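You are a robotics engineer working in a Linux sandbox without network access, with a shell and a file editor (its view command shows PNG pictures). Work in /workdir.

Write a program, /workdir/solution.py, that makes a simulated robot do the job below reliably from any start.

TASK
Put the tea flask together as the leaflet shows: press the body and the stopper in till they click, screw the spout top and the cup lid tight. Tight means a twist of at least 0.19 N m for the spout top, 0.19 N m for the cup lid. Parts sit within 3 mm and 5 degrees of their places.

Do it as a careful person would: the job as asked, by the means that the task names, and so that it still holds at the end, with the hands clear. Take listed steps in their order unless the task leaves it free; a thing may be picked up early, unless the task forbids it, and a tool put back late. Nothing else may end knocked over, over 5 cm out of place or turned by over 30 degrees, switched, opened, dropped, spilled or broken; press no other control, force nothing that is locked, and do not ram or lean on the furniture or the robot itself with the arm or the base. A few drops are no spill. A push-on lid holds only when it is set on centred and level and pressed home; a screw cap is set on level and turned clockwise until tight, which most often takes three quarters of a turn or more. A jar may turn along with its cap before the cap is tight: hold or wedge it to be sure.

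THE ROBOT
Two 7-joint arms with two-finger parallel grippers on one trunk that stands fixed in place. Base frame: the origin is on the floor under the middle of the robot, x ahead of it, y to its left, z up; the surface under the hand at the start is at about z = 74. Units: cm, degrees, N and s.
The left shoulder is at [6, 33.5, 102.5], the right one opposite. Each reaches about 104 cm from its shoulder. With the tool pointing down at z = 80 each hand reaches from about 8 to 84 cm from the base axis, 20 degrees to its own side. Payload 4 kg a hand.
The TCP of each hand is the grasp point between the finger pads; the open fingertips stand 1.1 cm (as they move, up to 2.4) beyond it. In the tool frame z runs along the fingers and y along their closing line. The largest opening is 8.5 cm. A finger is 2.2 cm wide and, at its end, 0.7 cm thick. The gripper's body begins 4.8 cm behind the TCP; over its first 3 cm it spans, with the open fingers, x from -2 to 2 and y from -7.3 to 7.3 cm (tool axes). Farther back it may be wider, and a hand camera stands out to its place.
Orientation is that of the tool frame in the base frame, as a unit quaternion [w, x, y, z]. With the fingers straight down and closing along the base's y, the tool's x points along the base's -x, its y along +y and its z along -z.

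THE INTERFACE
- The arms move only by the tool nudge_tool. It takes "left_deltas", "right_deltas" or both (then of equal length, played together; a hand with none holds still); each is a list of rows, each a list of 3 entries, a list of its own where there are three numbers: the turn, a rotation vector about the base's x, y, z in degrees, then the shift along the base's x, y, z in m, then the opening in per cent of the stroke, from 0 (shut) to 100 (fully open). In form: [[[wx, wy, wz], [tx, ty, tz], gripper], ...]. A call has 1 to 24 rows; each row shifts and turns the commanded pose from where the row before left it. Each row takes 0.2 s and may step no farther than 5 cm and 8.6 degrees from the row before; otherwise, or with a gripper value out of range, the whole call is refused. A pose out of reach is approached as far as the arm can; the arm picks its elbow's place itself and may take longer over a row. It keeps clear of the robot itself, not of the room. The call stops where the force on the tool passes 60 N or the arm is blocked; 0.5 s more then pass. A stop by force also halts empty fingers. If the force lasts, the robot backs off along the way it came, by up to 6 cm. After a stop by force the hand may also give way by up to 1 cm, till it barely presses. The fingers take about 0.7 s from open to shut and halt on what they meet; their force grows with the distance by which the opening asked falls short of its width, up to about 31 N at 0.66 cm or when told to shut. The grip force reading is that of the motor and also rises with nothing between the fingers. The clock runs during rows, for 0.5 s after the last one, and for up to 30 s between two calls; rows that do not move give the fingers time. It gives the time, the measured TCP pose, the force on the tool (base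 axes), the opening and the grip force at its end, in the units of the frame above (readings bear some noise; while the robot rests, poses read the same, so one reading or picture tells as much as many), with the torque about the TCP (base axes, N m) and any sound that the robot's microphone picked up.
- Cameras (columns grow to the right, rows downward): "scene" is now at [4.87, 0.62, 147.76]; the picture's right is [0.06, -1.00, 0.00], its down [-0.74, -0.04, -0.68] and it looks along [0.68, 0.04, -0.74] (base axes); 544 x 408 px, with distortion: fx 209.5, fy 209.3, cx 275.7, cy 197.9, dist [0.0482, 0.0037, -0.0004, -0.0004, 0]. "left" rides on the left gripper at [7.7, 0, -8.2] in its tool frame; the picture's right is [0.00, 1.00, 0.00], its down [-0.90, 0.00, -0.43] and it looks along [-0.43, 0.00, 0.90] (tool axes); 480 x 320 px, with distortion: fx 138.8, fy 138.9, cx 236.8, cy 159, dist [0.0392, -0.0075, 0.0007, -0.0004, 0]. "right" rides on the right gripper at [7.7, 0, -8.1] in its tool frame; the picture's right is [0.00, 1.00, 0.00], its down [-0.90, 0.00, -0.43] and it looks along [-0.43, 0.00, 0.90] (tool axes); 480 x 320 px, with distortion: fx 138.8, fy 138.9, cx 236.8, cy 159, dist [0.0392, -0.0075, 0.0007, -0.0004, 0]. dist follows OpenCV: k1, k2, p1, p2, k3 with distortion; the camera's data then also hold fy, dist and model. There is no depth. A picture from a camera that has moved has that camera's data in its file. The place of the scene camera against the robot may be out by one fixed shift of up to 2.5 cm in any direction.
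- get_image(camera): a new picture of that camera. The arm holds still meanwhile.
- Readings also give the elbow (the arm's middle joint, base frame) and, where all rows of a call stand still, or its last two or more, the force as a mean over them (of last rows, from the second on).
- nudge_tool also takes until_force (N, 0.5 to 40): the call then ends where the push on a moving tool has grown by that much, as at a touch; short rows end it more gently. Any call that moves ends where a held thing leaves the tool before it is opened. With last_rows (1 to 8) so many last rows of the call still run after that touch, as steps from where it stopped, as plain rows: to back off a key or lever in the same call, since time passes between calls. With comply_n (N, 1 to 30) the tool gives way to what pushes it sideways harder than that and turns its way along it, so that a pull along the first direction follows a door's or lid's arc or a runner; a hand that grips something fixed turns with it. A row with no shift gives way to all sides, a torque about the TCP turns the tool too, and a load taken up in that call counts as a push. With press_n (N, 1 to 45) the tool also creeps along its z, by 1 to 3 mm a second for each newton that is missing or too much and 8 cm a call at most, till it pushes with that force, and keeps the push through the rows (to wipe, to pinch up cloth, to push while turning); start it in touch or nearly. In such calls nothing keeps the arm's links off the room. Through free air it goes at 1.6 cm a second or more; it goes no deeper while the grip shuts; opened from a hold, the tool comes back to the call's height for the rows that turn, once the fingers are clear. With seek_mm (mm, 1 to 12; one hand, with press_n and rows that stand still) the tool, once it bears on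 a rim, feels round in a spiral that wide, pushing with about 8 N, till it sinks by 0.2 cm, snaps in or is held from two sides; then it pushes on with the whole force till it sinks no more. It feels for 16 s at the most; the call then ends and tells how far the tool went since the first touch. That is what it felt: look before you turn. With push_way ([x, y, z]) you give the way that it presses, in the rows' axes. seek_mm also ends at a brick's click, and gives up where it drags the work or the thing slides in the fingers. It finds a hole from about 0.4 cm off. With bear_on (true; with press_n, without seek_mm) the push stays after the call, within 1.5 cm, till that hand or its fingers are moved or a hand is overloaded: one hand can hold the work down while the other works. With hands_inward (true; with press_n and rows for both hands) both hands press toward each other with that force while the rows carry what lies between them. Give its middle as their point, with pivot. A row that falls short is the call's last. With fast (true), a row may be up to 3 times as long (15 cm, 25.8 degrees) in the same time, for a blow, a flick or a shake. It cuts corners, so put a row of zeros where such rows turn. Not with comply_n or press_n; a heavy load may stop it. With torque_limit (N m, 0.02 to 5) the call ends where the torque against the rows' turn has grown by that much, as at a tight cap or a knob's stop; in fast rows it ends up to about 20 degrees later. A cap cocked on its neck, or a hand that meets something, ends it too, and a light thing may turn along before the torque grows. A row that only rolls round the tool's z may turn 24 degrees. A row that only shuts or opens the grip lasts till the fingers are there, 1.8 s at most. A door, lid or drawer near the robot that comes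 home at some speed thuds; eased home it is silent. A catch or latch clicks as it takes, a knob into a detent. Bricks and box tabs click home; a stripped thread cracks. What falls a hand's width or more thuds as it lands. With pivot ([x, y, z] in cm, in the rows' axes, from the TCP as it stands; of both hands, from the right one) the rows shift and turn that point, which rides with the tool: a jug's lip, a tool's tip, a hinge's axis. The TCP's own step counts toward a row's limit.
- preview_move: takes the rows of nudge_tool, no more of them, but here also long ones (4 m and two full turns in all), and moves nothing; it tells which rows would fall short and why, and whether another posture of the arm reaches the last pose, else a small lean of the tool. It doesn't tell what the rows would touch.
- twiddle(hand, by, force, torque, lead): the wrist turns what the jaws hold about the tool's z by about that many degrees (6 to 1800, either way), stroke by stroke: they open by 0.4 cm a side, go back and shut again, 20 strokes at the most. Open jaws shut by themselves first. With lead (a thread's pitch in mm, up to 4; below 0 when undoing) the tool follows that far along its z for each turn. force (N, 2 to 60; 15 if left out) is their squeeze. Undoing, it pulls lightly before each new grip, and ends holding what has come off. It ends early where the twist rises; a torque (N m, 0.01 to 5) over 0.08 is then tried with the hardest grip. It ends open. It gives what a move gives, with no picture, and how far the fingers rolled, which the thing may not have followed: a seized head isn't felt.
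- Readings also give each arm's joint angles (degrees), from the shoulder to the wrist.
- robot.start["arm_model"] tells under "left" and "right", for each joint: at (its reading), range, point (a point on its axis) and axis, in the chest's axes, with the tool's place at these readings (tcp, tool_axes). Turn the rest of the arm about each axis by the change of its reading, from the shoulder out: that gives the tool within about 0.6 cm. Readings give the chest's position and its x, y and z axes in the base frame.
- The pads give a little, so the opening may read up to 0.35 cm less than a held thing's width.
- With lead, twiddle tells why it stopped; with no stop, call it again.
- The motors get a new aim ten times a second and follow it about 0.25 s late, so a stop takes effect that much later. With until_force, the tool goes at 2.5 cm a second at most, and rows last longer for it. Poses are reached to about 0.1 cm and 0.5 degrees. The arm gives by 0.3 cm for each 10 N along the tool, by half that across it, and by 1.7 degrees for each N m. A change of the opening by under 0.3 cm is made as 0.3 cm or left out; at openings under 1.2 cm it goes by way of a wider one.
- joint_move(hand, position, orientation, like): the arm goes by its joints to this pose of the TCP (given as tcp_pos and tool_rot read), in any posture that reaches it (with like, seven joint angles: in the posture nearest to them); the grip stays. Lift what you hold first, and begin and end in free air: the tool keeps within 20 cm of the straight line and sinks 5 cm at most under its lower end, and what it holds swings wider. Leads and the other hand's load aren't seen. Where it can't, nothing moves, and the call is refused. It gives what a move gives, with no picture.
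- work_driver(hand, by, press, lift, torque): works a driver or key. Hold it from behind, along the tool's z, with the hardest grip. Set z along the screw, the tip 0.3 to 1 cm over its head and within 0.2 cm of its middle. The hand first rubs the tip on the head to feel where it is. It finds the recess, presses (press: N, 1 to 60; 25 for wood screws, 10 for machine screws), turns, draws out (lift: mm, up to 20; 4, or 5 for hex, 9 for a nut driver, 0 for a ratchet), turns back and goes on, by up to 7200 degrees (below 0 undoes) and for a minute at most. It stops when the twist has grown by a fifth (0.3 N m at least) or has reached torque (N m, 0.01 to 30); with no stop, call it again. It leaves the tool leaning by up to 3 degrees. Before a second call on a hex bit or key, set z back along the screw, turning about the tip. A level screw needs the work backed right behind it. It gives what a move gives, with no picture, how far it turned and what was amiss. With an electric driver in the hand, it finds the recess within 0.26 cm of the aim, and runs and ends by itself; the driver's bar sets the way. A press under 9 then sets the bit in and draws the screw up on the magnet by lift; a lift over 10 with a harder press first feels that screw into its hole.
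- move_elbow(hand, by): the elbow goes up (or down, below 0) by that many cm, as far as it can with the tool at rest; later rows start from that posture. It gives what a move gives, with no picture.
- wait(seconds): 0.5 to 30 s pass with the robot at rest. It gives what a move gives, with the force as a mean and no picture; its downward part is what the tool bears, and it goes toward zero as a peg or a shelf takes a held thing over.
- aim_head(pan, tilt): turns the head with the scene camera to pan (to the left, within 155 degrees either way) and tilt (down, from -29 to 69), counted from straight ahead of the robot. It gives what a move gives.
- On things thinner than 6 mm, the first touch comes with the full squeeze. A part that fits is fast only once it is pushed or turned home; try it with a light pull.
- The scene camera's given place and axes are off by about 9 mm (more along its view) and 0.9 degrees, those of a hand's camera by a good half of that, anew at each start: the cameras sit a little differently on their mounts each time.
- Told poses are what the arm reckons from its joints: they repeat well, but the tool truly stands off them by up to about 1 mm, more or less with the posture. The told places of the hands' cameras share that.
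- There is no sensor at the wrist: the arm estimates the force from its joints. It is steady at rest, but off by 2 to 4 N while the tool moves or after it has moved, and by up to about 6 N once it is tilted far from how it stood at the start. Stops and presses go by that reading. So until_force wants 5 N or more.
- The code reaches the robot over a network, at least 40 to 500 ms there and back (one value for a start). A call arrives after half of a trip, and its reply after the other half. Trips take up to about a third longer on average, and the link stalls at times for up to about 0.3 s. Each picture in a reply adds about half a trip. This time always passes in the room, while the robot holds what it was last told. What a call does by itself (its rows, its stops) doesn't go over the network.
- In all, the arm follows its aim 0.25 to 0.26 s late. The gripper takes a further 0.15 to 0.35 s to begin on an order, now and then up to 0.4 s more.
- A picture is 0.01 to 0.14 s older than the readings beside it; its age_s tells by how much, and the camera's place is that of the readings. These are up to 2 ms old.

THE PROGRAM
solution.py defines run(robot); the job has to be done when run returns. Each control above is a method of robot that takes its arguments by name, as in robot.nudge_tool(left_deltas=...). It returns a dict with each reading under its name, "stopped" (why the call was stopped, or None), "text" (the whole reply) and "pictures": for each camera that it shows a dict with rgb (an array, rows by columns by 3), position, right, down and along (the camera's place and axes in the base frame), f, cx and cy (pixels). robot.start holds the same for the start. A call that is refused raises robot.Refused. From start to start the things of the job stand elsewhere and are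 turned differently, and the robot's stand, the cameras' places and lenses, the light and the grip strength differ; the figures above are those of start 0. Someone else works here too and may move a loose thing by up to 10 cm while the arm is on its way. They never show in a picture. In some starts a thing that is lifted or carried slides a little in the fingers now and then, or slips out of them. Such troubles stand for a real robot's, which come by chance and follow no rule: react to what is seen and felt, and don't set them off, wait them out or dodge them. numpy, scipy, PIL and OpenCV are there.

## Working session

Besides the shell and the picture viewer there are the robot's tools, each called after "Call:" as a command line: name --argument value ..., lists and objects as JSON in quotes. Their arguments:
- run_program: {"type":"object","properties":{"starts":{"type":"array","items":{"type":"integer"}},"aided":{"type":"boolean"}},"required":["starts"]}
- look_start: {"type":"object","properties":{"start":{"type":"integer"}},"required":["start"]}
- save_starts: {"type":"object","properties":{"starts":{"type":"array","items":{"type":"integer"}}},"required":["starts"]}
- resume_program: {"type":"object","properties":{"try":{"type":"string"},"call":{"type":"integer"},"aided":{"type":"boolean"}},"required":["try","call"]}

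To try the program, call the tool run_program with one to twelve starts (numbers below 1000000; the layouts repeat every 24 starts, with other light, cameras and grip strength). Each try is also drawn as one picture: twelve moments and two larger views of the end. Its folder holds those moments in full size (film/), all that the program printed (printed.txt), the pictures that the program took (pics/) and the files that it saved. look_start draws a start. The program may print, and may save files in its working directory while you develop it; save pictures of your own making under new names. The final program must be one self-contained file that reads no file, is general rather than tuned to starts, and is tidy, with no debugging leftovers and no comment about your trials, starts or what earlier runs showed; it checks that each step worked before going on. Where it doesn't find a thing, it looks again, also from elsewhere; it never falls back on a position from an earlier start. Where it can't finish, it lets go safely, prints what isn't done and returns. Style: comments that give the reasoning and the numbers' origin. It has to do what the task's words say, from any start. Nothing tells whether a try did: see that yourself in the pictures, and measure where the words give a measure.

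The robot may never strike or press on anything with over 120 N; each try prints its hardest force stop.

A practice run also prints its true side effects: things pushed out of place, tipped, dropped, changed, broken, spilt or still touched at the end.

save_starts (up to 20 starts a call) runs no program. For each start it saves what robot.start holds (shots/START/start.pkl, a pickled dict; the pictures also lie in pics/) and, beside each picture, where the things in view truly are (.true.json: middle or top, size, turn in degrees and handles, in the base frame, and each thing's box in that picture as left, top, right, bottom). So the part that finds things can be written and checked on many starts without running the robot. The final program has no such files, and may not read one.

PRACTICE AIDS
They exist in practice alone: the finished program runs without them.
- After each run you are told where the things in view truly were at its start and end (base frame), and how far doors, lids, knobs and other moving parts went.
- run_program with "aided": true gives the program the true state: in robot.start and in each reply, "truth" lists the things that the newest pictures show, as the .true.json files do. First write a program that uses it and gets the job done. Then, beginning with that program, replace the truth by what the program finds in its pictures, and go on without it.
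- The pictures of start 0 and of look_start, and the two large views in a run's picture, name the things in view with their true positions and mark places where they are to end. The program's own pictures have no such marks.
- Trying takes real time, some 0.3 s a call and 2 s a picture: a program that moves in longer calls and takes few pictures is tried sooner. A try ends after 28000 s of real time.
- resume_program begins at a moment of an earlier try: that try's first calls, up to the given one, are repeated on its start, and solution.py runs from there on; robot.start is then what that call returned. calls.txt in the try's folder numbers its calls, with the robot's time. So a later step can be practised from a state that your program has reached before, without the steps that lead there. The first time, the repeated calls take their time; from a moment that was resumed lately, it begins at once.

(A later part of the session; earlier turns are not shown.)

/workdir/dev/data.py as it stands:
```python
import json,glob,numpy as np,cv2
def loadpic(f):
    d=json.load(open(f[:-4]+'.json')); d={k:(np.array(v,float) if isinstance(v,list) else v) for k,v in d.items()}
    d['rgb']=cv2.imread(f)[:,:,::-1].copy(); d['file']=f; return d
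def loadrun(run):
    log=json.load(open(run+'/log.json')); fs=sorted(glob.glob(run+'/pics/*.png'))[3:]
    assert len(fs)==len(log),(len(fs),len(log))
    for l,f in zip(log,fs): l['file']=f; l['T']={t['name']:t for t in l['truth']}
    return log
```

```bash
cd /workdir; cat dev/vt.py; cat dev/exp_base.py; cat tmp/calib.py; cat dev/kin.py
```

```text
import sys,glob,json,numpy as np,cv2
sys.path.insert(0,'/workdir/dev')
src=''.join(open(f).read() for f in sorted(glob.glob('/workdir/src/*.py')))
exec(compile(src,'sol','exec'))
from data import loadpic,loadrun
NM={'flask boot':BOOT,'flask body':BODY,'cork sleeve':SLEEVE,'carry ring':RING,'tea basket':BASKET,'strainer lid':LID,'spout top':SPOUT,'stopper':STOPPER,'cup lid':CUP}
def q2R(q): return Rotation.from_quat([q[1],q[2],q[3],q[0]]).as_matrix()
def truepose(t):
    P=NM[t['name']]; c=np.array(t['centre'])
    R=leaning(t['yaw'],t['tilt'])
    if P is RING: c=c-1.55*heading(t['yaw'])
    return Pose(c-R@P.middle,R)
CAM=Pose(np.array([7.7,0,-8.15]),np.column_stack([[0,1,0],[-.9028,0,-.43],[-.43,0,.9028]]))
def overlay(pic,items,scale=6,size=None,others=()):
    part,pose=items[0][:2]
    c=pic.project(pose.world(part.middle)); s=size or int(max(14,1.25*np.linalg.norm(part.hull-part.middle,axis=1).max()/pic.pixel_size(pose.world(part.middle))))
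    k=300/(2*s)
    M=np.array([[k,0,-k*(c[0]-s)],[0,k,-k*(c[1]-s)]])
    im=cv2.warpAffine(pic.rgb,M,(300,300),flags=cv2.INTER_CUBIC).clip(0,255); im=(255*(im/255)**0.8).astype(np.uint8)
    for it,col in zip(items,[(0,255,0),(255,0,255),(255,255,0)]):
        pts,uv,n,w,sh=visible_edges(pic,it[0],it[1],others)
        for u in uv: cv2.circle(im,tuple(int(x) for x in (16*(M@[*u,1]))),12,col,-1,cv2.LINE_AA,4)
    return im
def sheet(ims,cols,out='/workdir/tmp/a.png'):
    while len(ims)%cols: ims.append(np.zeros_like(ims[0]))
    cv2.imwrite(out,np.vstack([np.hstack(ims[i:i+cols]) for i in range(0,len(ims),cols)])[:,:,::-1])
def label(im,t):
    cv2.putText(im,t,(3,14),0,0.5,(0,0,0),3); cv2.putText(im,t,(3,14),0,0.5,(255,255,0),1); return im
def boxes_from(l,own):
    out=[]
    for h in ('left','right'):
        b=hand_boxes(l[h+'_grip_width'])
        out.append((Pose(np.array(l[h+'_tcp_pos']),q2R(l[h+'_tool_rot'])),b[:-4] if h==own else b))
    return out
import pickle,os
GW={'flask boot':6.2,'cork sleeve':5.9,'carry ring':5.4,'tea basket':4.2,'strainer lid':1.2,'spout top':5.5,'stopper':2.4,'cup lid':5.5,'flask body':5.2}
def corr(pic,c): pic.pose=pic.told@Pose(np.array(c[:3]),turn(np.array(c[3:])))
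def entries(run):
    """(picture, list of (part, true pose, held), tag)"""
    out=[]
    for l in loadrun(run):
        shot=loadpic(l['file']); cam=l['cam']; tag=l['tag']; n,_,k=tag.rpartition(' ')
        held=n if k in('gripped','lifted','carried','mid','under') or (k in('low','high') and '015' in run) else None
        if 'left_tcp_pos' in l: bx=boxes_from(l,cam)
        else: bx=[]
        pic=Picture(cam,shot,bx); pic.file=l['file']
        if not bx and cam!='scene':
            w=GW[n]+(0 if held else 2) if n in GW else 8.5
            pic.robot_boxes=[(pic.told@CAM.inverse(),hand_boxes(min(w,8.5))[:-4])]
        items=[]
        for name,t in l['T'].items():
            if name not in NM: continue
            t=dict(t)
            if name=='flask body':
                if held==name and '015' in run: t['yaw']=0
                elif t['tilt']>45: t['yaw']=BODYYAW[run]
            elif t['tilt']>8: continue
            elif t['tilt']<3: t['tilt']=0
            items.append((NM[name],truepose(t),held==name))
        out.append((pic,items,tag))
    return out
BODYYAW={}
for run in glob.glob('runs/01[35]_*'):
    s=int(run.split('start')[1])%24
    BODYYAW[run]=[t['yaw'] for t in json.load(open(f'shots/{s}/pics/000_scene.true.json'))['things'] if t['name']=='flask body'][0]
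RUNS=sorted(BODYYAW)
class X:
    def __init__(s,robot):
        s.robot=robot; s.r=robot.start
        s.arms={h:Arm(robot.start,h) for h in ('left','right')} if 'arm_model' in robot.start else None
        s.g={h:(100 if s.r[h+'_finger_force']<5 else 0) for h in ('left','right')}
        s.cmd={h:s.pose(h) for h in ('left','right')}
        s.T={t['name']:t for t in robot.start.get('truth',[])}
    def upd(s,r):
        s.r=r
    def short(s,hand,tag=''):
        r=s.r; p,R=s.pose(hand); e=Ro.from_matrix(R@s.cmd[hand][1].T).as_rotvec(degrees=True)
        print(tag,hand[0],r['t'],r['stopped'] or '',r[hand+'_tcp_pos'],'err',(p-s.cmd[hand][0]).round(2),e.round(1),'F',r[hand+'_force'],'T',r[hand+'_ft_torque'],'w',r[hand+'_grip_width'],r[hand+'_finger_force'],'el',np.round(r[hand+'_elbow']),[l for l in r['text'].split('\n') if l!=r['stopped'] and not l.startswith(('t:','left_','right_','chest','head','left joints allow','right joints allow','hardest','stops so'))] or '')
    def pose(s,hand): return np.array(s.r[hand+'_tcp_pos']),q2R(s.r[hand+'_tool_rot'])
    def go(s,hand,p,R=None,g=None,step=4,tag='',settle=0,**kw):
        if g is not None: s.g[hand]=g
        if R is None: R=s.cmd[hand][1]
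        s.cmd[hand]=(np.array(p,float),R)
        for k in range(1+settle):
            p0,R0=s.pose(hand)
            w=Ro.from_matrix(R@R0.T).as_rotvec(degrees=True); d=np.array(p)-p0
            if k and np.linalg.norm(d)<0.03 and np.linalg.norm(w)<0.2: break
            n=int(max(1,np.ceil(np.linalg.norm(w)/8),np.ceil(np.linalg.norm(d)/step)))
            rows=[[list(w/n),list(d/n/100),s.g[hand]]]*n
            for i in range(0,n,24):
                s.r=s.robot.nudge_tool(**{hand+'_deltas':rows[i:i+24]},**kw)
                if s.r['stopped']: break
            s.short(hand,tag)
    def rel(s,hand,d,n=1,w=(0,0,0),tag='rel',**kw):
        s.r=s.robot.nudge_tool(**{hand+'_deltas':[[list(np.array(w)/n),list(np.array(d)/100/n),s.g[hand]]]*n},**kw); s.short(hand,tag)
    def grip(s,hand,cm):
        s.g[hand]=g=min(100,cm/8.5*100)
        s.r=s.robot.nudge_tool(**{hand+'_deltas':[[[0,0,0],[0,0,0],g]]*2}); s.short(hand,'grip')
    def jm(s,hand,p,R,q0=[20,40,0,70,0,60,0]):
        q,e=s.arms[hand].ik(np.array(p,float),R,q0)
        print('ik',q.round(),e)
        s.r=s.robot.joint_move(hand=hand,position=list(map(float,p)),orientation=R2q(R),like=list(q))
        s.cmd[hand]=(np.array(p,float),R)
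        s.short(hand)
    def pic(s,cam,show=()):
        r=s.robot.get_image(camera=cam)
        for t in r.get('truth',[]): s.T[t['name']]=t
        for n in show: print('   truth',n,s.T[n]['centre'],s.T[n]['tilt'],s.T[n]['yaw'],s.T[n]['foot_top_z'])
        return r
def down(yaw,tilt=0):
    c,sn=np.cos(np.radians(yaw)),np.sin(np.radians(yaw)); t=np.radians(tilt)
    return frame([c*np.sin(t),sn*np.sin(t),-np.cos(t)],[c*np.cos(t),sn*np.cos(t),np.sin(t)])
def uv(yaw): return np.array([np.cos(np.radians(yaw)),np.sin(np.radians(yaw)),0])
def tip(w): return 1.1+np.sqrt(5.75**2-(w/2-0.55)**2)-4.4
exec(open('/workdir/dev/vt.py').read())
CAL=pickle.load(open('tmp/cal.pkl','rb')) if os.path.exists('tmp/cal.pkl') else {}
for run in RUNS:
    E=entries(run)
    for cam in ('left','right','scene'):
        c=CAL.get((run,cam),np.zeros(6))
        for it in range(3 if (run,cam) not in CAL else 1):
            obs=[]
            for pic,items,tag in E:
                if pic.camera!=cam: continue
                corr(pic,c)
                for P,pose,held in items:
                    if P in (BODY,) or (held and (it<1 and (run,cam) not in CAL)): continue
                    m=pose.world(P.middle)
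                    if not pic.inside(pic.project(m),10) or (cam!='scene' and np.linalg.norm(m-pic.pose.p)>40): continue
                    first=it==0 and (run,cam) not in CAL
                    if first and P in(LID,BASKET,CUP): continue
                    f=fit_edges(pic,P,pose,(1,1,1) if cam!='scene' else (3,3,.1),(0,0,3),reach=10 if first else 4)
                    if f.match>0.5 and f.share>0.6:
                        Rc=pic.pose.R; cov=np.linalg.inv(Rc.T@f.information@Rc+np.eye(3)*1e-3)+np.eye(3)*0.05**2
                        v=pic.pose.local(f.pose.world(P.middle)); cov+=np.outer(v,v)*0.02**2
                        obs.append((pic.told.local(m),v,np.linalg.cholesky(np.linalg.inv(cov)).T))
            if not obs: continue
            A,V,Wt=[np.array(x) for x in zip(*obs)]
            def res(c): return np.r_[np.einsum('nij,nj->ni',Wt,(A-c[:3])@turn(c[3:])-V).ravel(),c[:3]/(1 if cam!='scene' else 2),c[3:]/1]
            c=least_squares(res,c,loss='cauchy').x
        CAL[run,cam]=c
        print(run,cam,len(obs),c.round(2),np.median(np.abs(res(c))).round(2),flush=True)
pickle.dump(CAL,open('tmp/cal.pkl','wb'))
import numpy as np
from scipy.spatial.transform import Rotation as Ro
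def q2R(q): return Ro.from_quat([q[1],q[2],q[3],q[0]]).as_matrix()
def R2q(R):
    x,y,z,w=Ro.from_matrix(R).as_quat(); return [float(w),float(x),float(y),float(z)]
def frame(z,x):
    z=np.array(z,float); z/=np.linalg.norm(z); x=np.array(x,float); x-=z*(x@z); x/=np.linalg.norm(x)
    return np.column_stack([x,np.cross(z,x),z])
def rot(a,t):
    K=np.array([[0,-a[2],a[1]],[a[2],0,-a[0]],[-a[1],a[0],0]]); return np.eye(3)+np.sin(t)*K+(1-np.cos(t))*K@K
class Arm:
    def __init__(s,start,hand):
        m=start['arm_model'][hand]; C=np.array(start['chest axes']).T; c=np.array(start['chest position'])
        s.at=np.array(m['at']); s.rng=np.array(m['range']); s.pt=np.array(m['point'])@C.T+c
        s.ax=np.array(m['axis'])@C.T; s.ax/=np.linalg.norm(s.ax,axis=1)[:,None]
        s.tcp=C@np.array(m['tcp'])+c; s.R=C@np.array(m['tool_axes']).T
    def fk(s,q):
        R=np.eye(3); t=np.zeros(3); P=[];A=[]
        for i in range(7):
            P.append(R@s.pt[i]+t); A.append(R@s.ax[i])
            Ri=rot(s.ax[i],np.radians(q[i]-s.at[i])); t=t+R@(s.pt[i]-Ri@s.pt[i]); R=R@Ri
        return R@s.tcp+t,R@s.R,np.array(P),np.array(A)
    def ik(s,p,R,q,it=100):
        q=np.array(q,float)
        for k in range(it):
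            pp,RR,P,A=s.fk(q)
            e=np.r_[p-pp,30*Ro.from_matrix(R@RR.T).as_rotvec()]
            J=np.vstack([np.cross(A,pp-P).T,30*A.T])
            Ji=J.T@np.linalg.inv(J@J.T+4*np.eye(6))
            mid=s.rng.mean(1); half=(s.rng[:,1]-s.rng[:,0])/2
            u=(q-mid)/half
            n=-0.3*u**5*(k<it-10)
            dq=Ji@e+(np.eye(7)-np.linalg.pinv(J)@J)@n
            dq*=min(1,0.3/np.abs(dq).max())
            q=np.clip(q+np.degrees(dq),s.rng[:,0],s.rng[:,1])
        return q,np.linalg.norm(e)
```

```bash
cd /workdir; cat dev/exp8.py; cat dev/exp5.py; cat dev/data.py; cat tmp/t2.py; cat tmp/t3.py; cat dev/mont.py
```

```text
import json
GR={'flask boot':(6.2,0.3),'cork sleeve':(5.9,3.3),'carry ring':(5.4,0.15),'tea basket':(4.2,5.25),'strainer lid':(1.2,1.1),'spout top':(5.5,1.2),'stopper':(2.4,0.9),'cup lid':(5.5,2.2),'flask body':(5.2,0.55)}
def where(x,n):
    c=np.array(x.T[n]['centre'])
    if n=='carry ring': c=c-1.55*uv(x.T[n]['yaw'])
    return c
def go(x,h,p,R=None,g=None):
    x.go(h,p,R,g); x.rel(h,[0,0,0],1); x.go(h,p,R)
def pick(x,h,n,yaw):
    w,zt=GR[n]; c=where(x,n)
    x.go(h,[c[0],c[1],88],down(yaw),g=min(100,(w+2)/8.5*100)); x.go(h,[c[0],c[1],83],down(yaw));  x.pic(h); c=where(x,n)
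    go(x,h,[c[0],c[1],74+zt+tip(w)]); x.grip(h,0)
    x.go(h,[c[0],c[1],74+zt+tip(w)+9]); return zt+tip(w)
def put(x,h,n,xy,yaw,dz):
    x.go(h,[xy[0],xy[1],74+dz+9],down(yaw)); go(x,h,[xy[0],xy[1],74+dz+0.05])
    x.grip(h,GR[n][0]+2); x.rel(h,[0,0,9],3); x.pic(h)
def run(robot):
    x=X(robot); x.short=lambda h,t='': (print('  !',t,x.r['t'],x.r['stopped']) if x.r['stopped'] else None)
    log=[]; p0=x.pic
    def pic(c,tag=''):
        r=p0(c); log.append(dict(cam=c,tag=tag,truth=r['truth'],**{k:x.r[k] for k in x.r if k.startswith(('left_','right_'))}))
    x.pic=pic
    x.jm('left',[42,34,100],down(0)); x.jm('right',[50,-25,100],down(20)); x.pic('scene')
    for n,xy in (('flask boot',(45,6)),('stopper',(45,17)),('cup lid',(54,-8))):
        dz=pick(x,'right',n,20); put(x,'right',n,xy,40,dz)
    x.go('right',[42,-25,98],down(30)); x.jm('right',[42,-22,97],down(90,90),[-15,70,-23,113,97,-66,8]); go(x,'right',[42,-22,90]); x.pic('scene')
    for n in ['flask boot','stopper','cup lid','strainer lid','tea basket','spout top','cork sleeve','carry ring','flask body']:
        c=where(x,n); yaw=x.T[n]['yaw'] if n in('carry ring','flask body') else -20
        yaw=(yaw+110)%180-110
        dz=pick(x,'left',n,yaw); H=x.T[n]['size'][2]
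        yy=0 if n=='flask body' else -90
        x.go('left',[42,-8,100],down(yy))
        for tag,p in (('low',[42,-16,90+dz]),('mid',[42,-20,97.7-H/2+dz]),('high',[42,-18,99.5+dz])):
            if tag=='mid': x.go('left',[42,-16,p[2]])
            go(x,'left',p); x.pic('right',n+' '+tag); x.pic('left',n+' '+tag)
        x.go('left',[42,-12,99+dz],down(yy,35)); x.pic('right',n+' under')
        x.go('left',[42,-5,100],down(yy))
        put(x,'left',n,c,yaw,dz)
    json.dump(log,open('log.json','w'))
GR={'flask boot':(6.2,0.3),'cork sleeve':(5.9,3.3),'carry ring':(5.4,0.15),'tea basket':(4.2,4.9),'strainer lid':(1.2,1.1),'spout top':(5.5,1.2),'stopper':(2.4,1.0),'cup lid':(5.5,2.2),'flask body':(5.2,0.55)}
def pick(x,h,n,yaw):
    w,zt=GR[n]
    def where():
        c=np.array(x.T[n]['centre'])
        if n=='carry ring': c=c-1.55*uv(x.T[n]['yaw'])
        if n=='flask body': c=c+1.7*uv(yaw)
        return c
    c=where(); print('== pick',n)
    x.go(h,[c[0],c[1],87],down(yaw),g=min(100,(w+2)/8.5*100)); x.pic(h,[n]); c=where()
    x.go(h,[c[0],c[1],83],down(yaw))
    x.go(h,[c[0],c[1],74+zt+tip(w)],settle=2); x.grip(h,0); x.pic(h,[n])
    x.go(h,[c[0],c[1],74+zt+tip(w)+8]); return zt+tip(w)
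def put(x,h,n,xy,yaw,dz):
    x.go(h,[xy[0],xy[1],74+dz+8],down(yaw)); x.go(h,[xy[0],xy[1],74+dz+0.5],settle=1); x.rel(h,[0,0,-0.55],2)
    x.grip(h,GR[n][0]+2); x.rel(h,[0,0,9],3); x.pic(h,[n])

def lower(x,n,W,dz,z0,z1,st=0.2,fmax=8):
    x.go('left',[x.r['left_tcp_pos'][0],x.r['left_tcp_pos'][1],max(z0+dz+1.5,90)])
    x.go('left',[W[0],W[1],max(z0+dz+1.5,90)],down(0)); x.go('left',[W[0],W[1],z0+dz],settle=3); x.pic('right',[n,'flask body']); x.pic('left')
    f0=x.r['left_force'][2]
    for i in range(int((z0-z1)/st)):
        x.rel('left',[0,0,-st],1,tag='bottom %.2f'%(x.r['left_tcp_pos'][2]-dz))
        if x.r['left_force'][2]-f0>fmax: break
    x.pic('right',[n,'flask body']); x.pic('left')
def away(x,n):
    x.grip('left',GR[n][0]+1.5); x.rel('left',[0,0,9],4); x.pic('right',[n,'flask body','flask boot']); x.pic('left')

def screw(x,n):
    for k in range(4):
        x.r=x.robot.twiddle(hand='left',by=540,force=25,torque=0.35,lead=3); x.short('left','twiddle'); print(x.r['left_joint angles'],x.r['right_ft_torque'],x.r['right_force'])
        x.pic('right',[n,'flask body'])
        if 'twist' in x.r['text'] or x.r['stopped']: break
def run(robot):
    x=X(robot); W=np.array([41.8,-0.05])
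    x.pic('scene')
    x.rel('left',[0,0,0.2],1)
    n='spout top'; screw(x,n); away(x,n)
    n='stopper'; dz=pick(x,'left',n,0); lower(x,n,W,dz,92,87,0.2,30); away(x,n)
    n='cup lid'; dz=pick(x,'left',n,0); lower(x,n,W,dz,93,86,0.3); x.rel('left',[0,0,0.2],1); screw(x,n); away(x,n)
    x.grip('right',8.5); x.rel('right',[0,-8,0],3); x.pic('right',[n,'spout top','flask body'])
import json,glob,numpy as np,cv2
def loadpic(f):
    d=json.load(open(f[:-4]+'.json')); d={k:(np.array(v,float) if isinstance(v,list) else v) for k,v in d.items()}
    d['rgb']=cv2.imread(f)[:,:,::-1].copy(); d['file']=f; return d
def loadrun(run):
    log=json.load(open(run+'/log.json')); fs=sorted(glob.glob(run+'/pics/*.png'))[3:]
    assert len(fs)==len(log),(len(fs),len(log))
    for l,f in zip(log,fs): l['file']=f; l['T']={t['name']:t for t in l['truth']}
    return log
exec(open('/workdir/dev/vt.py').read())
import time
ims=[]
def ors(P): return [leaning(y,90) for y in range(0,360,15)] if P is BODY else [np.eye(3)]
for run in RUNS:
    if '013' not in run: continue
    pic,items,tag=entries(run)[0]; t0=time.time(); T={P:p for P,p,_ in items}
    pic.survey_table(None,1); lf=Leaflet.find(pic); t1=time.time(); pic.survey_table(lf,1)
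    txt=[]; placed=[]
    im=pic.rgb.astype(np.uint8).copy()
    for P in (BOOT,STOPPER,SLEEVE,SPOUT,RING,CUP,BODY,BASKET,LID):
        pose=T[P]; pic.exclude(placed)
        S=sorted([examine(pic,P,p,others=placed) for p in scan(pic,P,ors(P),ROOM,6)],key=lambda s:-s.score)
        d=[np.linalg.norm(s.fit.pose.world(P.middle)-pose.world(P.middle)) for s in S]
        good=[s.score for s,e in zip(S,d) if e<5]; bad=[s.score for s,e in zip(S,d) if e>=5]
        txt.append(f'{P.name[:4]} {max(good+[0]):.2f}/{max(bad+[0]):.2f}')
        if S:
            placed.append((P,S[0].fit.pose))
            for u in visible_edges(pic,P,S[0].fit.pose)[1]: im[int(u[1]+.5),int(u[0]+.5)]=(0,255,0)
    print(run[9:],' '.join(txt),round(time.time()-t1,1))
    ims.append(im[40:320,60:500])
sheet(ims,4)
exec(open('/workdir/dev/vt.py').read())
import time,collections
CAL=pickle.load(open('tmp/cal.pkl','rb')); rng=np.random.default_rng(0)
def ors(P): return [leaning(y,90) for y in range(0,360,15)] if P is BODY else [np.eye(3)]
res=collections.defaultdict(list); ims=[]
for run in RUNS[int(sys.argv[1])::2]:
    if '013' not in run: continue
    E=entries(run); pic=E[0][0]; corr(pic,CAL[run,'scene']); pic.survey_table(None,1); lf=Leaflet.find(pic)
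    for pic,items,tag in E[3:]:
        if tag.split()[-1] not in ('high','low'): continue
        corr(pic,CAL[run,pic.camera]); pic.survey_table(lf,.3)
        for P,pose,_ in items:
            m=pose.world(P.middle); D=np.linalg.norm(m-pic.pose.p); own=NM[tag.rsplit(' ',1)[0]] is P
            if D>38 or not pic.inside(pic.project(m),12) or visible_edges(pic,P,pose)[4]<0.8: continue
            if not own and rng.random()<0.5: continue
            oth=[(Q,q) for Q,q,_ in items if Q is not P]; pic.exclude(oth); t0=time.time()
            c=m[:2]+rng.uniform(-5,5,2)
            S=sorted([examine(pic,P,p,others=oth) for p in scan(pic,P,ors(P),((c[0]-12,c[0]+12),(c[1]-12,c[1]+12)),4)],key=lambda s:-s.score)
            d=[np.linalg.norm(s.fit.pose.world(P.middle)-m) for s in S]
            good=[(s.score,e,s) for s,e in zip(S,d) if e<1.2]; bad=[s.score for s,e in zip(S,d) if e>=3]
            g=max(good,key=lambda g:g[0]) if good else (0,9,None)
            ang=np.linalg.norm(turn_between(pose.R,g[2].fit.pose.R)) if g[2] and P in(RING,) else 0
            res[P.name,own].append((g[0],max(bad+[0]),g[1],ang,time.time()-t0))
            if (g[0]<0.45 or max(bad+[0])>0.45 or ang>10 or g[1]>.3) and len(ims)<36: ims.append(label(overlay(pic,[(P,S[0].fit.pose if S else pose)]),f'{g[0]:.2f}/{max(bad+[0]):.2f} e{g[1]:.2f} D{D:.0f} {pic.file[14:-4].replace("/pics","")}'))
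for k in sorted(res):
    A=np.array(res[k]); print(k,len(A),'good',np.percentile(A[:,0],[0,10,50]).round(2),'bad',np.percentile(A[:,1],[50,90,100]).round(2),'err',np.percentile(A[:,2],[50,90,100]).round(2),'ang',A[:,3].max().round(),'t',A[:,4].mean().round(2))
sheet(ims,6,f'tmp/f{sys.argv[1]}.png')
import sys, cv2, numpy as np
# mont.py out cols scale files...
out,cols,sc=sys.argv[1],int(sys.argv[2]),float(sys.argv[3])
ims=[]
for f in sys.argv[4:]:
    crop=None
    if '@' in f: f,c=f.split('@'); crop=list(map(int,c.split(',')))
    im=cv2.imread(f)
    if crop: im=im[crop[1]:crop[3],crop[0]:crop[2]]
    im=cv2.resize(im,None,fx=sc,fy=sc,interpolation=cv2.INTER_CUBIC if sc>1 else cv2.INTER_AREA)
    cv2.putText(im,f.split('/')[-1][:-4],(2,12),0,0.45,(0,255,255),1)
    ims.append(im)
H=max(i.shape[0] for i in ims); W=max(i.shape[1] for i in ims)
rows=(len(ims)+cols-1)//cols
M=np.zeros((rows*H,cols*W,3),np.uint8)
for k,i in enumerate(ims): M[k//cols*H:k//cols*H+i.shape[0],k%cols*W:k%cols*W+i.shape[1]]=i
cv2.imwrite(out,M)
```

View /workdir/start0/pics/000_scene.png

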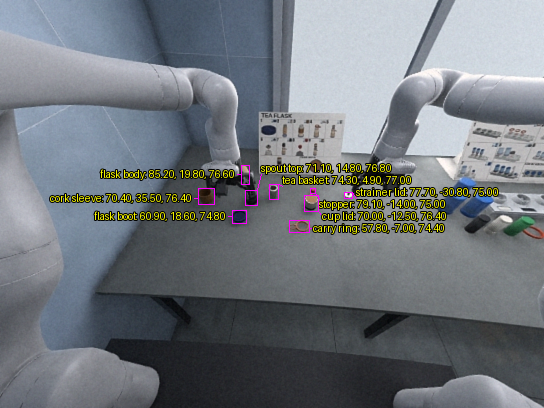

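```bash
cd /workdir; python3 -c "
import pickle,numpy as np
s=pickle.load(open('shots/0/start.pkl','rb'))
for k,v in s.items():
    if k=='pictures':
        for c,p in v.items(): print(c,{a:(b if a!='rgb' else b.shape) for a,b in p.items()})
    else: print(k,':',str(v)[:1800])
"; ls runs/010_start7 runs/011_start7 runs/012_start7; cat runs/012_start7/printed.txt | cut -c1-260 | head -60
```

```text
stopped : None
text : t: 0.0
left_tcp_pos: [51.85, 16.19, 97.97]
left_tool_rot: [0.0, 0.0, 1.0, 0.0]
left_force: [0.0, 0.0, 0.0]
left_ft_torque: [0.0, 0.0, 0.0]
left_grip_width: 8.52
left_finger_force: 0.0
left_joint angles: [-4.9, 33.6, -42.1, 81.8, 22.8, 73.2, 141.0]
left_elbow: [28.8, 35.71, 137.81]
right_tcp_pos: [56.15, -27.86, 97.88]
right_tool_rot: [-0.001, -0.001, 1.0, -0.001]
right_force: [0.0, 0.0, 0.0]
right_ft_torque: [0.0, 0.0, 0.0]
right_grip_width: 8.52
right_finger_force: 0.1
right_joint angles: [-26.8, 44.4, -65.0, 78.1, 40.0, 81.9, 143.3]
right_elbow: [31.51, -46.92, 132.91]
chest position: [0.0, 0.02, 102.48]
chest axes: [[1.0, 0.0004, 0.0], [-0.0004, 1.0, 0.0], [0.0, 0.0, 1.0]]
head pan, tilt: [3.4, 47.4]
t : 0.0
left_tcp_pos : [51.85, 16.19, 97.97]
left_tool_rot : [0.0, 0.0, 1.0, 0.0]
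left_force : [0.0, 0.0, 0.0]
left_ft_torque : [0.0, 0.0, 0.0]
left_grip_width : 8.52
left_finger_force : 0.0
left_joint angles : [-4.9, 33.6, -42.1, 81.8, 22.8, 73.2, 141.0]
left_elbow : [28.8, 35.71, 137.81]
right_tcp_pos : [56.15, -27.86, 97.88]
right_tool_rot : [-0.001, -0.001, 1.0, -0.001]
right_force : [0.0, 0.0, 0.0]
right_ft_torque : [0.0, 0.0, 0.0]
right_grip_width : 8.52
right_finger_force : 0.1
right_joint angles : [-26.8, 44.4, -65.0, 78.1, 40.0, 81.9, 143.3]
right_elbow : [31.51, -46.92, 132.91]
chest position : [0.0, 0.02, 102.48]
chest axes : [[1.0, 0.0004, 0.0], [-0.0004, 1.0, 0.0], [0.0, 0.0, 1.0]]
head pan, tilt : [3.4, 47.4]
scene {'position': array([  4.87,   0.62, 147.76]), 'right': array([ 0.0599, -0.9982,  0.    ]), 'down': array([-0.7352, -0.0441, -0.6764]), 'along': array([ 0.6752,  0.0405, -0.7365]), 'f': 209.5, 'cx': 275.7, 'cy': 197.9, 'fy': 209.3, 'dist': array([ 0.0482,  0.0037, -0.0004, -0.0004,  0.    ]), 'model': 'radial', 'age_s': 0.014, 'rgb': (408, 544, 3)}
right {'position': array([ 48.44, -27.89, 106.07]), 'right': array([-0.0024,  1.    , -0.003 ]), 'down': array([0.9034, 0.0034, 0.4289]), 'along': array([ 0.4289, -0.0017, -0.9034]), 'f': 138.8, 'cx': 236.8, 'cy': 159.0, 'fy': 138.9, 'dist': array([ 0.0392, -0.0075,  0.0007, -0.0004,  0.    ]), 'model': 'radial', 'age_s': 0.043, 'rgb': (320, 480, 3)}
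left {'position': array([ 44.14,  16.16, 106.1 ]), 'right': array([-5.0e-04,  1.0e+00, -1.1e-03]), 'down': array([9.029e-01, 9.000e-04, 4.297e-01]), 'along': array([ 4.297e-01, -7.000e-04, -9.029e-01]), 'f': 138.8, 'cx': 236.8, 'cy': 159.0, 'fy': 138.9, 'dist': array([ 0.0392, -0.0075,  0.0007, -0.0004,  0.    ]), 'model': 'radial', 'age_s': 0.032, 'rgb': (320, 480, 3)}
arm_model : {'left': {'at': [-4.88, 33.62, -42.06, 81.83, 22.79, 73.21, 141.05], 'range': [[-175.0, 175.0], [-126.0, 126.0], [-175.0, 175.0], [2.0, 145.0], [-175.0, 175.0], [-117.0, 117.0], [-175.0, 175.0]], 'point': [[6.0, 33.0, -12.84], [5.95, 33.54, 0.0], [17.51, 35.16, 17.52], [28.8, 35.65, 35.27], [44.0, 22.6, 29.5], [51.88, 16.21, 26.44], [51.87, 16.2, 9.69]], 'axis': [[0.0, 0.0, -1.0], [-0.0851, 0.9964, 0.0], [0.5517, 0.0471, 0.8327], [0.4927, 0.7872, -0.371], [0.7446, -0.602, -0.2886], [0.6287, 0.7777, -0.0001], [0.0001, -0.0002, -1.0]], 'slides': [False, False, False, False, False, False, False], 'tcp': [51.87, 16.19, -4.51], 'tool_axes': [[-1.0, 0.0, -0.0001], [0.0, 1.0, -0.0002], [0.0001, -0.0002, -1.0]]}, 'right': {'at': [-26.84, 44.44, -65.01, 78.1, 39.95, 81.93, 143.29], 'range': [[-175.0, 175.0], [-126.0, 126.0], [-175.0, 175.0], [2.0, 145.0], [-175.0, 175.0], [-117.0, 117.0], [-175.0, 175.0]], 'point': [[6.0, -33.0, -12.84], [5.76, -33.48, 0.0], [18.61, -40.7, 15.02], [31.51, -46.92, 30.44], [47.79, -34.14, 27.88], [56.17, -27.84, 26.37], [56.15, -27.86, 9.63]], 'axis': [[0.0, 0.0, 1.0], [0.4514, 0.8923, 0.0], [-0.6248, 0.3161, -0.7139], [-0.3866, 0.6691, 0.6347], [-0.7925, -0.593, 0.1423], [-0.5992, 0.8006, -0.0012], [0.0009, 0.0022, 1.0]], 'slides': [False, False, False, False, False, False, False], 'tcp': [56.13, -27.9, -4.58], 'tool_axes': [[-1.0, -0.0018, 0.0009], [-0.0018, 1.0, -0.0022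], [-0.0009, -0.0022, -1.0]]}}
runs/010_start7:
calls.txt
film
film.png
pics
printed.txt
solution.py

runs/011_start7:
calls.txt
film
film.png
pics
printed.txt
solution.py

runs/012_start7:
calls.txt
film
film.png
pics
printed.txt
solution.py
rel l 262.6  [41.81, 0.07, 89.04] err [0.   0.01 0.01] [-0.1  0.   0. ] F [-3.5, 3.5, 6.3] T [0.13, -0.13, -0.12] w 5.43 39.7 el [ 22.  16. 138.] 
twiddle l 299.2  [41.61, 0.14, 88.6] err [-0.2   0.08 -0.43] [   0.7    0.5 -179.5] F [-1.8, -0.5, -0.6] T [0.25, -0.25, -0.09] w 6.8 0.1 el [ 32.  26. 135.] ['fingers rolled: 540.0', 'strokes: 4']
[16.5, 40.5, -43.7, 91.9, 31.6, 60.3, 110.2] [-0.49, -0.15, -0.16] [-2.1, 1.3, 3.5]
   truth spout top [41.6, 0.1, 88.1] 0 14.0 [85.3, 90.9]
   truth flask body [41.7, 0.1, 80.6] 0 -102.0 [74.4, 86.8]
twiddle l 326.5 the twist at the wrist rose to the torque asked for [41.6, 0.11, 88.44] err [-0.21  0.05 -0.59] [   0.4   -0.  -120.7] F [0.3, -0.8, -1.2] T [0.28, -0.01, 0.01] w 6.75 0.0 el [ 29.  23. 136.] ['fingers rolled: 166.0', 'strokes: 3', 'stopped: th
[24.7, 36.4, -28.9, 92.3, 20.7, 56.4, 60.3] [-0.7, -0.03, -0.39] [-3.7, 1.5, 3.8]
   truth spout top [41.6, 0.1, 87.9] 0 -166.0 [85.1, 90.7]
   truth flask body [41.7, 0.1, 80.6] 0 -102.0 [74.4, 86.8]
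grip l 328.1  [41.59, 0.11, 88.44] err [-0.22  0.05 -0.59] [   0.4   -0.  -120.7] F [0.3, -0.8, -1.1] T [0.28, 0.0, 0.01] w 7.08 0.0 el [ 29.  23. 136.] 
rel l 329.4  [41.6, 0.14, 97.52] err [-0.21  0.08  8.49] [   0.4   -0.2 -120.7] F [-1.6, 1.2, -2.0] T [0.04, -0.29, -0.1] w 7.08 0.0 el [ 26.  25. 139.] 
   truth spout top [41.6, 0.1, 87.9] 0 -166.0 [85.1, 90.7]
   truth flask body [41.6, 0.1, 80.6] 0 -102.0 [74.4, 86.8]
   truth flask boot [41.7, 0.1, 74.8] 0 123.0 [74.0, 75.6]
== pick stopper
 l 333.4  [55.85, -9.1, 86.88] err [-0.05 -0.2  -0.12] [0.1 0.3 0.1] F [-1.7, -0.8, -0.3] T [0.17, -0.17, 0.1] w 4.37 0.1 el [ 33.  11. 126.] 
   truth stopper [55.9, -8.9, 75.0] 0 129.0 [74.0, 76.0]
 l 334.4  [55.87, -8.84, 83.01] err [-0.03  0.06  0.01] [-0.2 -0.2  0. ] F [0.2, -0.9, -2.4] T [0.16, -0.06, 0.18] w 4.37 0.1 el [ 33.  11. 125.] 
 l 335.4  [55.97, -8.95, 77.45] err [ 0.07 -0.05  0.04] [0.  0.2 0. ] F [-0.6, -0.1, -1.0] T [0.1, -0.1, -0.17] w 4.4 0.0 el [ 35.  10. 122.] 
 l 336.1  [55.8, -8.83, 77.36] err [-0.1   0.07 -0.05] [ 0.1 -0.3  0. ] F [-1.7, 0.1, -0.6] T [0.17, -0.29, -0.16] w 4.37 0.1 el [ 34.  10. 123.] 
 l 336.9  [55.96, -8.92, 77.44] err [ 0.06 -0.02  0.03] [0.  0.2 0. ] F [-1.3, -0.1, -0.1] T [0.1, -0.18, -0.24] w 4.37 0.2 el [ 35.  10. 122.] 
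grip l 338.5  [55.95, -8.92, 77.42] err [ 0.05 -0.02  0.01] [0.  0.2 0. ] F [-1.4, -0.1, -0.2] T [0.1, -0.18, -0.24] w 2.35 40.2 el [ 35.  10. 122.] 
   truth stopper [55.9, -9.0, 75.0] 0 129.0 [74.0, 76.0]
 l 339.6  [55.94, -8.88, 85.41] err [ 0.04  0.02 -0.  ] [-0.1  0.   0. ] F [-0.5, -0.6, -0.3] T [0.28, -0.03, -0.07] w 2.35 40.0 el [ 33.  11. 126.] 
 l 340.9  [55.9, -8.92, 96.96] err [-0.04 -0.04  0.05] [-0.3 -0.1  0. ] F [0.1, -0.6, -1.3] T [0.2, -0.18, -0.15] w 2.35 39.8 el [ 32.  12. 128.] 
 l 342.7  [41.82, -0.02, 96.87] err [ 0.02  0.03 -0.04] [0.3 0.1 0. ] F [-1.0, -0.9, -1.3] T [0.39, -0.27, -0.06] w 2.35 39.8 el [ 21.  20. 140.] 
 l 343.4  [41.82, -0.09, 95.38] err [ 0.02 -0.04 -0.03] [0.3 0.1 0.1] F [0.3, -0.4, -0.8] T [0.21, -0.13, 0.04] w 2.35 40.1 el [ 21.  20. 139.] 
 l 344.2  [41.79, -0.04, 95.45] err [-0.01  0.01  0.04] [-0.2  0.   0. ] F [-0.4, -0.9, -1.4] T [0.19, -0.25, -0.07] w 2.35 39.7 el [ 21.  20. 140.] 
 l 344.9  [41.8, -0.04, 95.44] err [0.   0.01 0.03] [-0.2  0.   0. ] F [-0.4, -0.9, -1.3] T [0.2, -0.26, -0.07] w 2.35 39.9 el [ 21.  20. 140.] 
 l 345.7  [41.81, -0.04, 95.34] err [ 0.01  0.01 -0.07] [-0.2  0.   0. ] F [-0.5, -0.9, -0.8] T [0.22, -0.24, 0.0] w 2.35 39.4 el [ 21.  20. 139.] 
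   truth stopper [41.8, -0.1, 92.9] 0 129.0 [91.9, 93.9]
   truth flask body [41.7, 0.1, 80.6] 0 -102.0 [74.4, 86.8]
bottom 91.93 l 346.7  [41.84, -0.06, 95.16] err [ 0.04 -0.01 -0.25] [-0.2  0.   0. ] F [-0.4, -1.4, -1.0] T [0.28, -0.23, 0.02] w 2.35 39.8 el [ 21.  20. 139.] 
bottom 91.75 l 347.4  [41.81, -0.04, 95.02] err [ 0.01  0.01 -0.39] [-0.2  0.   0. ] F [-0.7, -1.3, -0.8] T [0.29, -0.23, 0.05] w 2.35 40.2 el [ 21.  20. 139.] 
bottom 91.61 l 348.2  [41.81, -0.06, 94.79] err [ 0.01 -0.01 -0.62] [-0.2  0.   0. ] F [-0.5, -1.8, -0.5] T [0.41, -0.19, 0.03] w 2.35 39.9 el [ 21.  20. 139.] 
bottom 91.38 l 349.0  [41.79, -0.02, 94.58] err [-0.01  0.03 -0.83] [-0.2  0.   0. ] F [-0.5, -1.8, -0.5] T [0.41, -0.17, 0.01] w 2.35 39.8 el [ 21.  20. 139.] 
bottom 91.17 l 349.7  [41.82, -0.05, 94.35] err [ 0.02  0.   -1.06] [-0.2  0.   0. ] F [-0.5, -1.6, -0.6] T [0.34, -0.15, -0.04] w 2.35 40.0 el [ 22.  20. 139.] 
bottom 90.94 l 350.5  [41.83, -0.08, 94.13] err [ 0.03 -0.03 -1.28] [-0.2  0.   0. ] F [-0.9, -0.9, -0.1] T [0.26, -0.25, 0.03] w 2.35 39.7 el [ 22.  20. 139.] 
bottom 90.72 l 351.3  [41.84, -0.09, 94.09] err [ 0.04 -0.04 -1.32] [-0.2  0.   0. ] F [-1.0, -0.7, 1.9] T [0.2, -0.28, 0.04] w 2.35 39.1 el [ 22.  20. 139.] 
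bottom 90.68 l 352.0  [41.86, -0.13, 94.09] err [ 0.06 -0.08 -1.32] [0.1 0.  0. ] F [-1.4, -0.3, 5.7] T [0.15, -0.23, 0.0] w 2.35 40.3 el [ 22.  19. 139.] 
bottom 90.68 l 352.8  [41.83, -0.13, 94.08] err [ 0.03 -0.08 -1.33] [ 0.  -0.2  0.1] F [-0.9, -0.3, 9.1] T [0.12, -0.25, -0.01] w 2.35 39.4 el [ 22.  19. 139.] 
bottom 90.67 l 353.6  [41.84, -0.13, 94.05] err [ 0.04 -0.08 -1.36] [-0.1 -0.2  0.1] F [-2.5, 1.4, 12.8] T [0.07, -0.29, -0.05] w 2.35 39.9 el [ 22.  19. 139.] 
bottom 90.64 l 354.3  [41.84, -0.14, 94.05] err [ 0.04 -0.09 -1.36] [-0.2 -0.3  0.1] F [-2.7, 1.6, 16.0] T [0.07, -0.27, -0.06] w 2.35 39.8 el [ 22.  20. 139.] 
bottom 90.64 l 355.1  [41.85, -0.16, 94.04] err [ 0.05 -0.11 -1.37] [-0.2 -0.3  0.1] F [-3.1, 2.1, 19.4] T [0.08, -0.27, -0.07] w 2.35 39.8 el [ 22.  20. 139.] 
bottom 90.63 l 355.9  [41.87, -0.18, 94.04] err [ 0.07 -0.13 -1.37] [-0.3 -0.5  0.1] F [-3.7, 2.8, 22.7] T [0.08, -0.26, -0.06] w 2.35 40.0 el [ 22.  20. 139.] 
bottom 90.63 l 356.6  [41.88, -0.2, 94.05] err [ 0.08 -0.15 -1.36] [-0.3 -0.5  0. ] F [-4.5, 3.4, 26.3] T [0.08, -0.24, -0.05] w 2.35 40.0 el [ 22.  20. 139.] 
bottom 90.64 l 357.4  [41.89, -0.17, 94.04] err [ 0.09 -0.12 -1.37] [-0.5 -0.6  0. ] F [-4.6, 2.9, 29.2] T [0.07, -0.27, -0.07] w 2.35 39.6 el [ 22.  20. 139.] 
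bottom 90.63 l 358.3  [41.91, -0.18, 94.02] err [ 0.11 -0.13 -1.39] [-0.5 -0.7  0. ] F [-5.3, 3.7, 32.8] T [0.07, -0.27, -0.09] w 2.35 40.5 el [ 22.  20. 139.] 
   truth stopper [41.9, -0.3, 91.6] 2 129.0 [90.6, 92.6]
   truth flask body [41.7, 0.0, 80.6] 0 -102.0 [74.4, 86.8]
grip l 360.7  [41.89, -0.15, 94.06] err [ 0.09 -0.1  -1.35] [-0.5 -0.7  0. ] F [-1.7, -0.1, -0.2] T [0.09, -0.41, -0.1] w 3.92 0.0 el [ 21.  20. 139.] 
rel l 362.1  [41.73, -0.04, 101.25] err [-0.07  0.01  5.84] [-0.1 -0.2  0. ] F [-0.8, -0.2, -0.5] T [0.21, -0.23, -0.26] w 3.92 0.0 el [ 20.  21. 140.] 
   truth stopper [41.6, 0.2, 91.4] 27 130.0 [89.9, 92.8]
   truth flask body [41.6, 0.1, 80.6] 0 -102.0 [74.4, 86.8]
   truth flask boot [41.7, 0.1, 74.8] 0 123.0 [74.0, 75.6]
== pick cup lid
 l 364.6  [66.24, -4.5, 86.93] err [ 0.14  0.   -0.07] [ 0.3  0.1 -0.1] F [-1.1, 0.7, -0.2] T [-0.04, -0.07, 0.01] w 7.53 0.0 el [ 40.  12. 116.] 
   truth cup lid [66.1, -4.5, 76.4] 0 133.0 [74.0, 78.8]
 l 365.4  [66.15, -4.64, 83.27] err [ 0.05 -0.14  0.27] [-0.5 -0.3 -0.1] F [-0.5, -1.2, 0.6] T [0.19, -0.17, -0.33] w 7.53 0.2 el [ 40.  12. 117.] 
 l 366.4  [65.93, -4.4, 77.87] err [-0.17  0.1  -0.34] [ 0.3  0.1 -0.1] F [0.2, -1.9, -0.5] T [0.38, -0.04, -0.03] w 7.53 0.2 el [ 40.  12. 115.] 
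```

```bash
cd /workdir; ls runs/010_start7/pics/*right.png runs/011_start7/pics/*right.png runs/012_start7/pics/*right.png | wc -l; python3 dev/mont.py tmp/a.png 5 0.8 $(ls runs/011_start7/pics/*right.png | tail -12) $(ls runs/012_start7/pics/*right.png | tail -13); python3 dev/mont.py tmp/b.png 5 0.8 $(ls runs/011_start7/pics/*left.png | tail -12) $(ls runs/012_start7/pics/*left.png | tail -13); cat dev/exp4.py | sed -n 15,60p
```

```text
39
    x.go(h,[xy[0],xy[1],74+dz+8],down(yaw)); x.go(h,[xy[0],xy[1],74+dz+0.5],settle=1); x.rel(h,[0,0,-0.55],2)
    x.grip(h,GR[n][0]+2); x.rel(h,[0,0,9],3); x.pic(h,[n])

def lower(x,n,W,dz,z0,z1,st=0.2,fmax=8):
    x.go('left',[x.r['left_tcp_pos'][0],x.r['left_tcp_pos'][1],max(z0+dz+1.5,90)])
    x.go('left',[W[0],W[1],max(z0+dz+1.5,90)],down(0)); x.go('left',[W[0],W[1],z0+dz],settle=3); x.pic('right',[n,'flask body']); x.pic('left')
    f0=x.r['left_force'][2]
    for i in range(int((z0-z1)/st)):
        x.rel('left',[0,0,-st],1,tag='bottom %.2f'%(x.r['left_tcp_pos'][2]-dz))
        if x.r['left_force'][2]-f0>fmax: break
    x.pic('right',[n,'flask body']); x.pic('left')
def away(x,n):
    x.grip('left',GR[n][0]+1.5); x.rel('left',[0,0,9],4); x.pic('right',[n,'flask body','flask boot']); x.pic('left')
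def run(robot):
    x=X(robot); W=np.array([41.85,0.05])
    x.cmd['left']=x.pose('left')
    x.pic('scene')
    x.rel('right',[0,0,1.2],2); x.grip('right',8.5); x.go('right',[42,-8,82.4],down(90,90)); x.pic('right',['flask body'])
    n='cork sleeve'; dz=pick(x,'left',n,0); lower(x,n,W,dz,85.5,79.5,0.5); away(x,n)
    x.go('right',[41.85,-0.7,82.3],settle=2); x.grip('right',0); x.pic('right',['flask body'])
    n='carry ring'; dz=pick(x,'left',n,x.T[n]['yaw']-180); lower(x,n,W,dz,87.2,83,0.3); away(x,n)
    n='tea basket'; dz=pick(x,'left',n,0); lower(x,n,W,dz,87.2,80,0.4); away(x,n)
    n='strainer lid'; dz=pick(x,'left',n,0); lower(x,n,W,dz,88,85,0.2); away(x,n)
    n='spout top'; dz=pick(x,'left',n,0); lower(x,n,W,dz,89.5,84,0.3)
```

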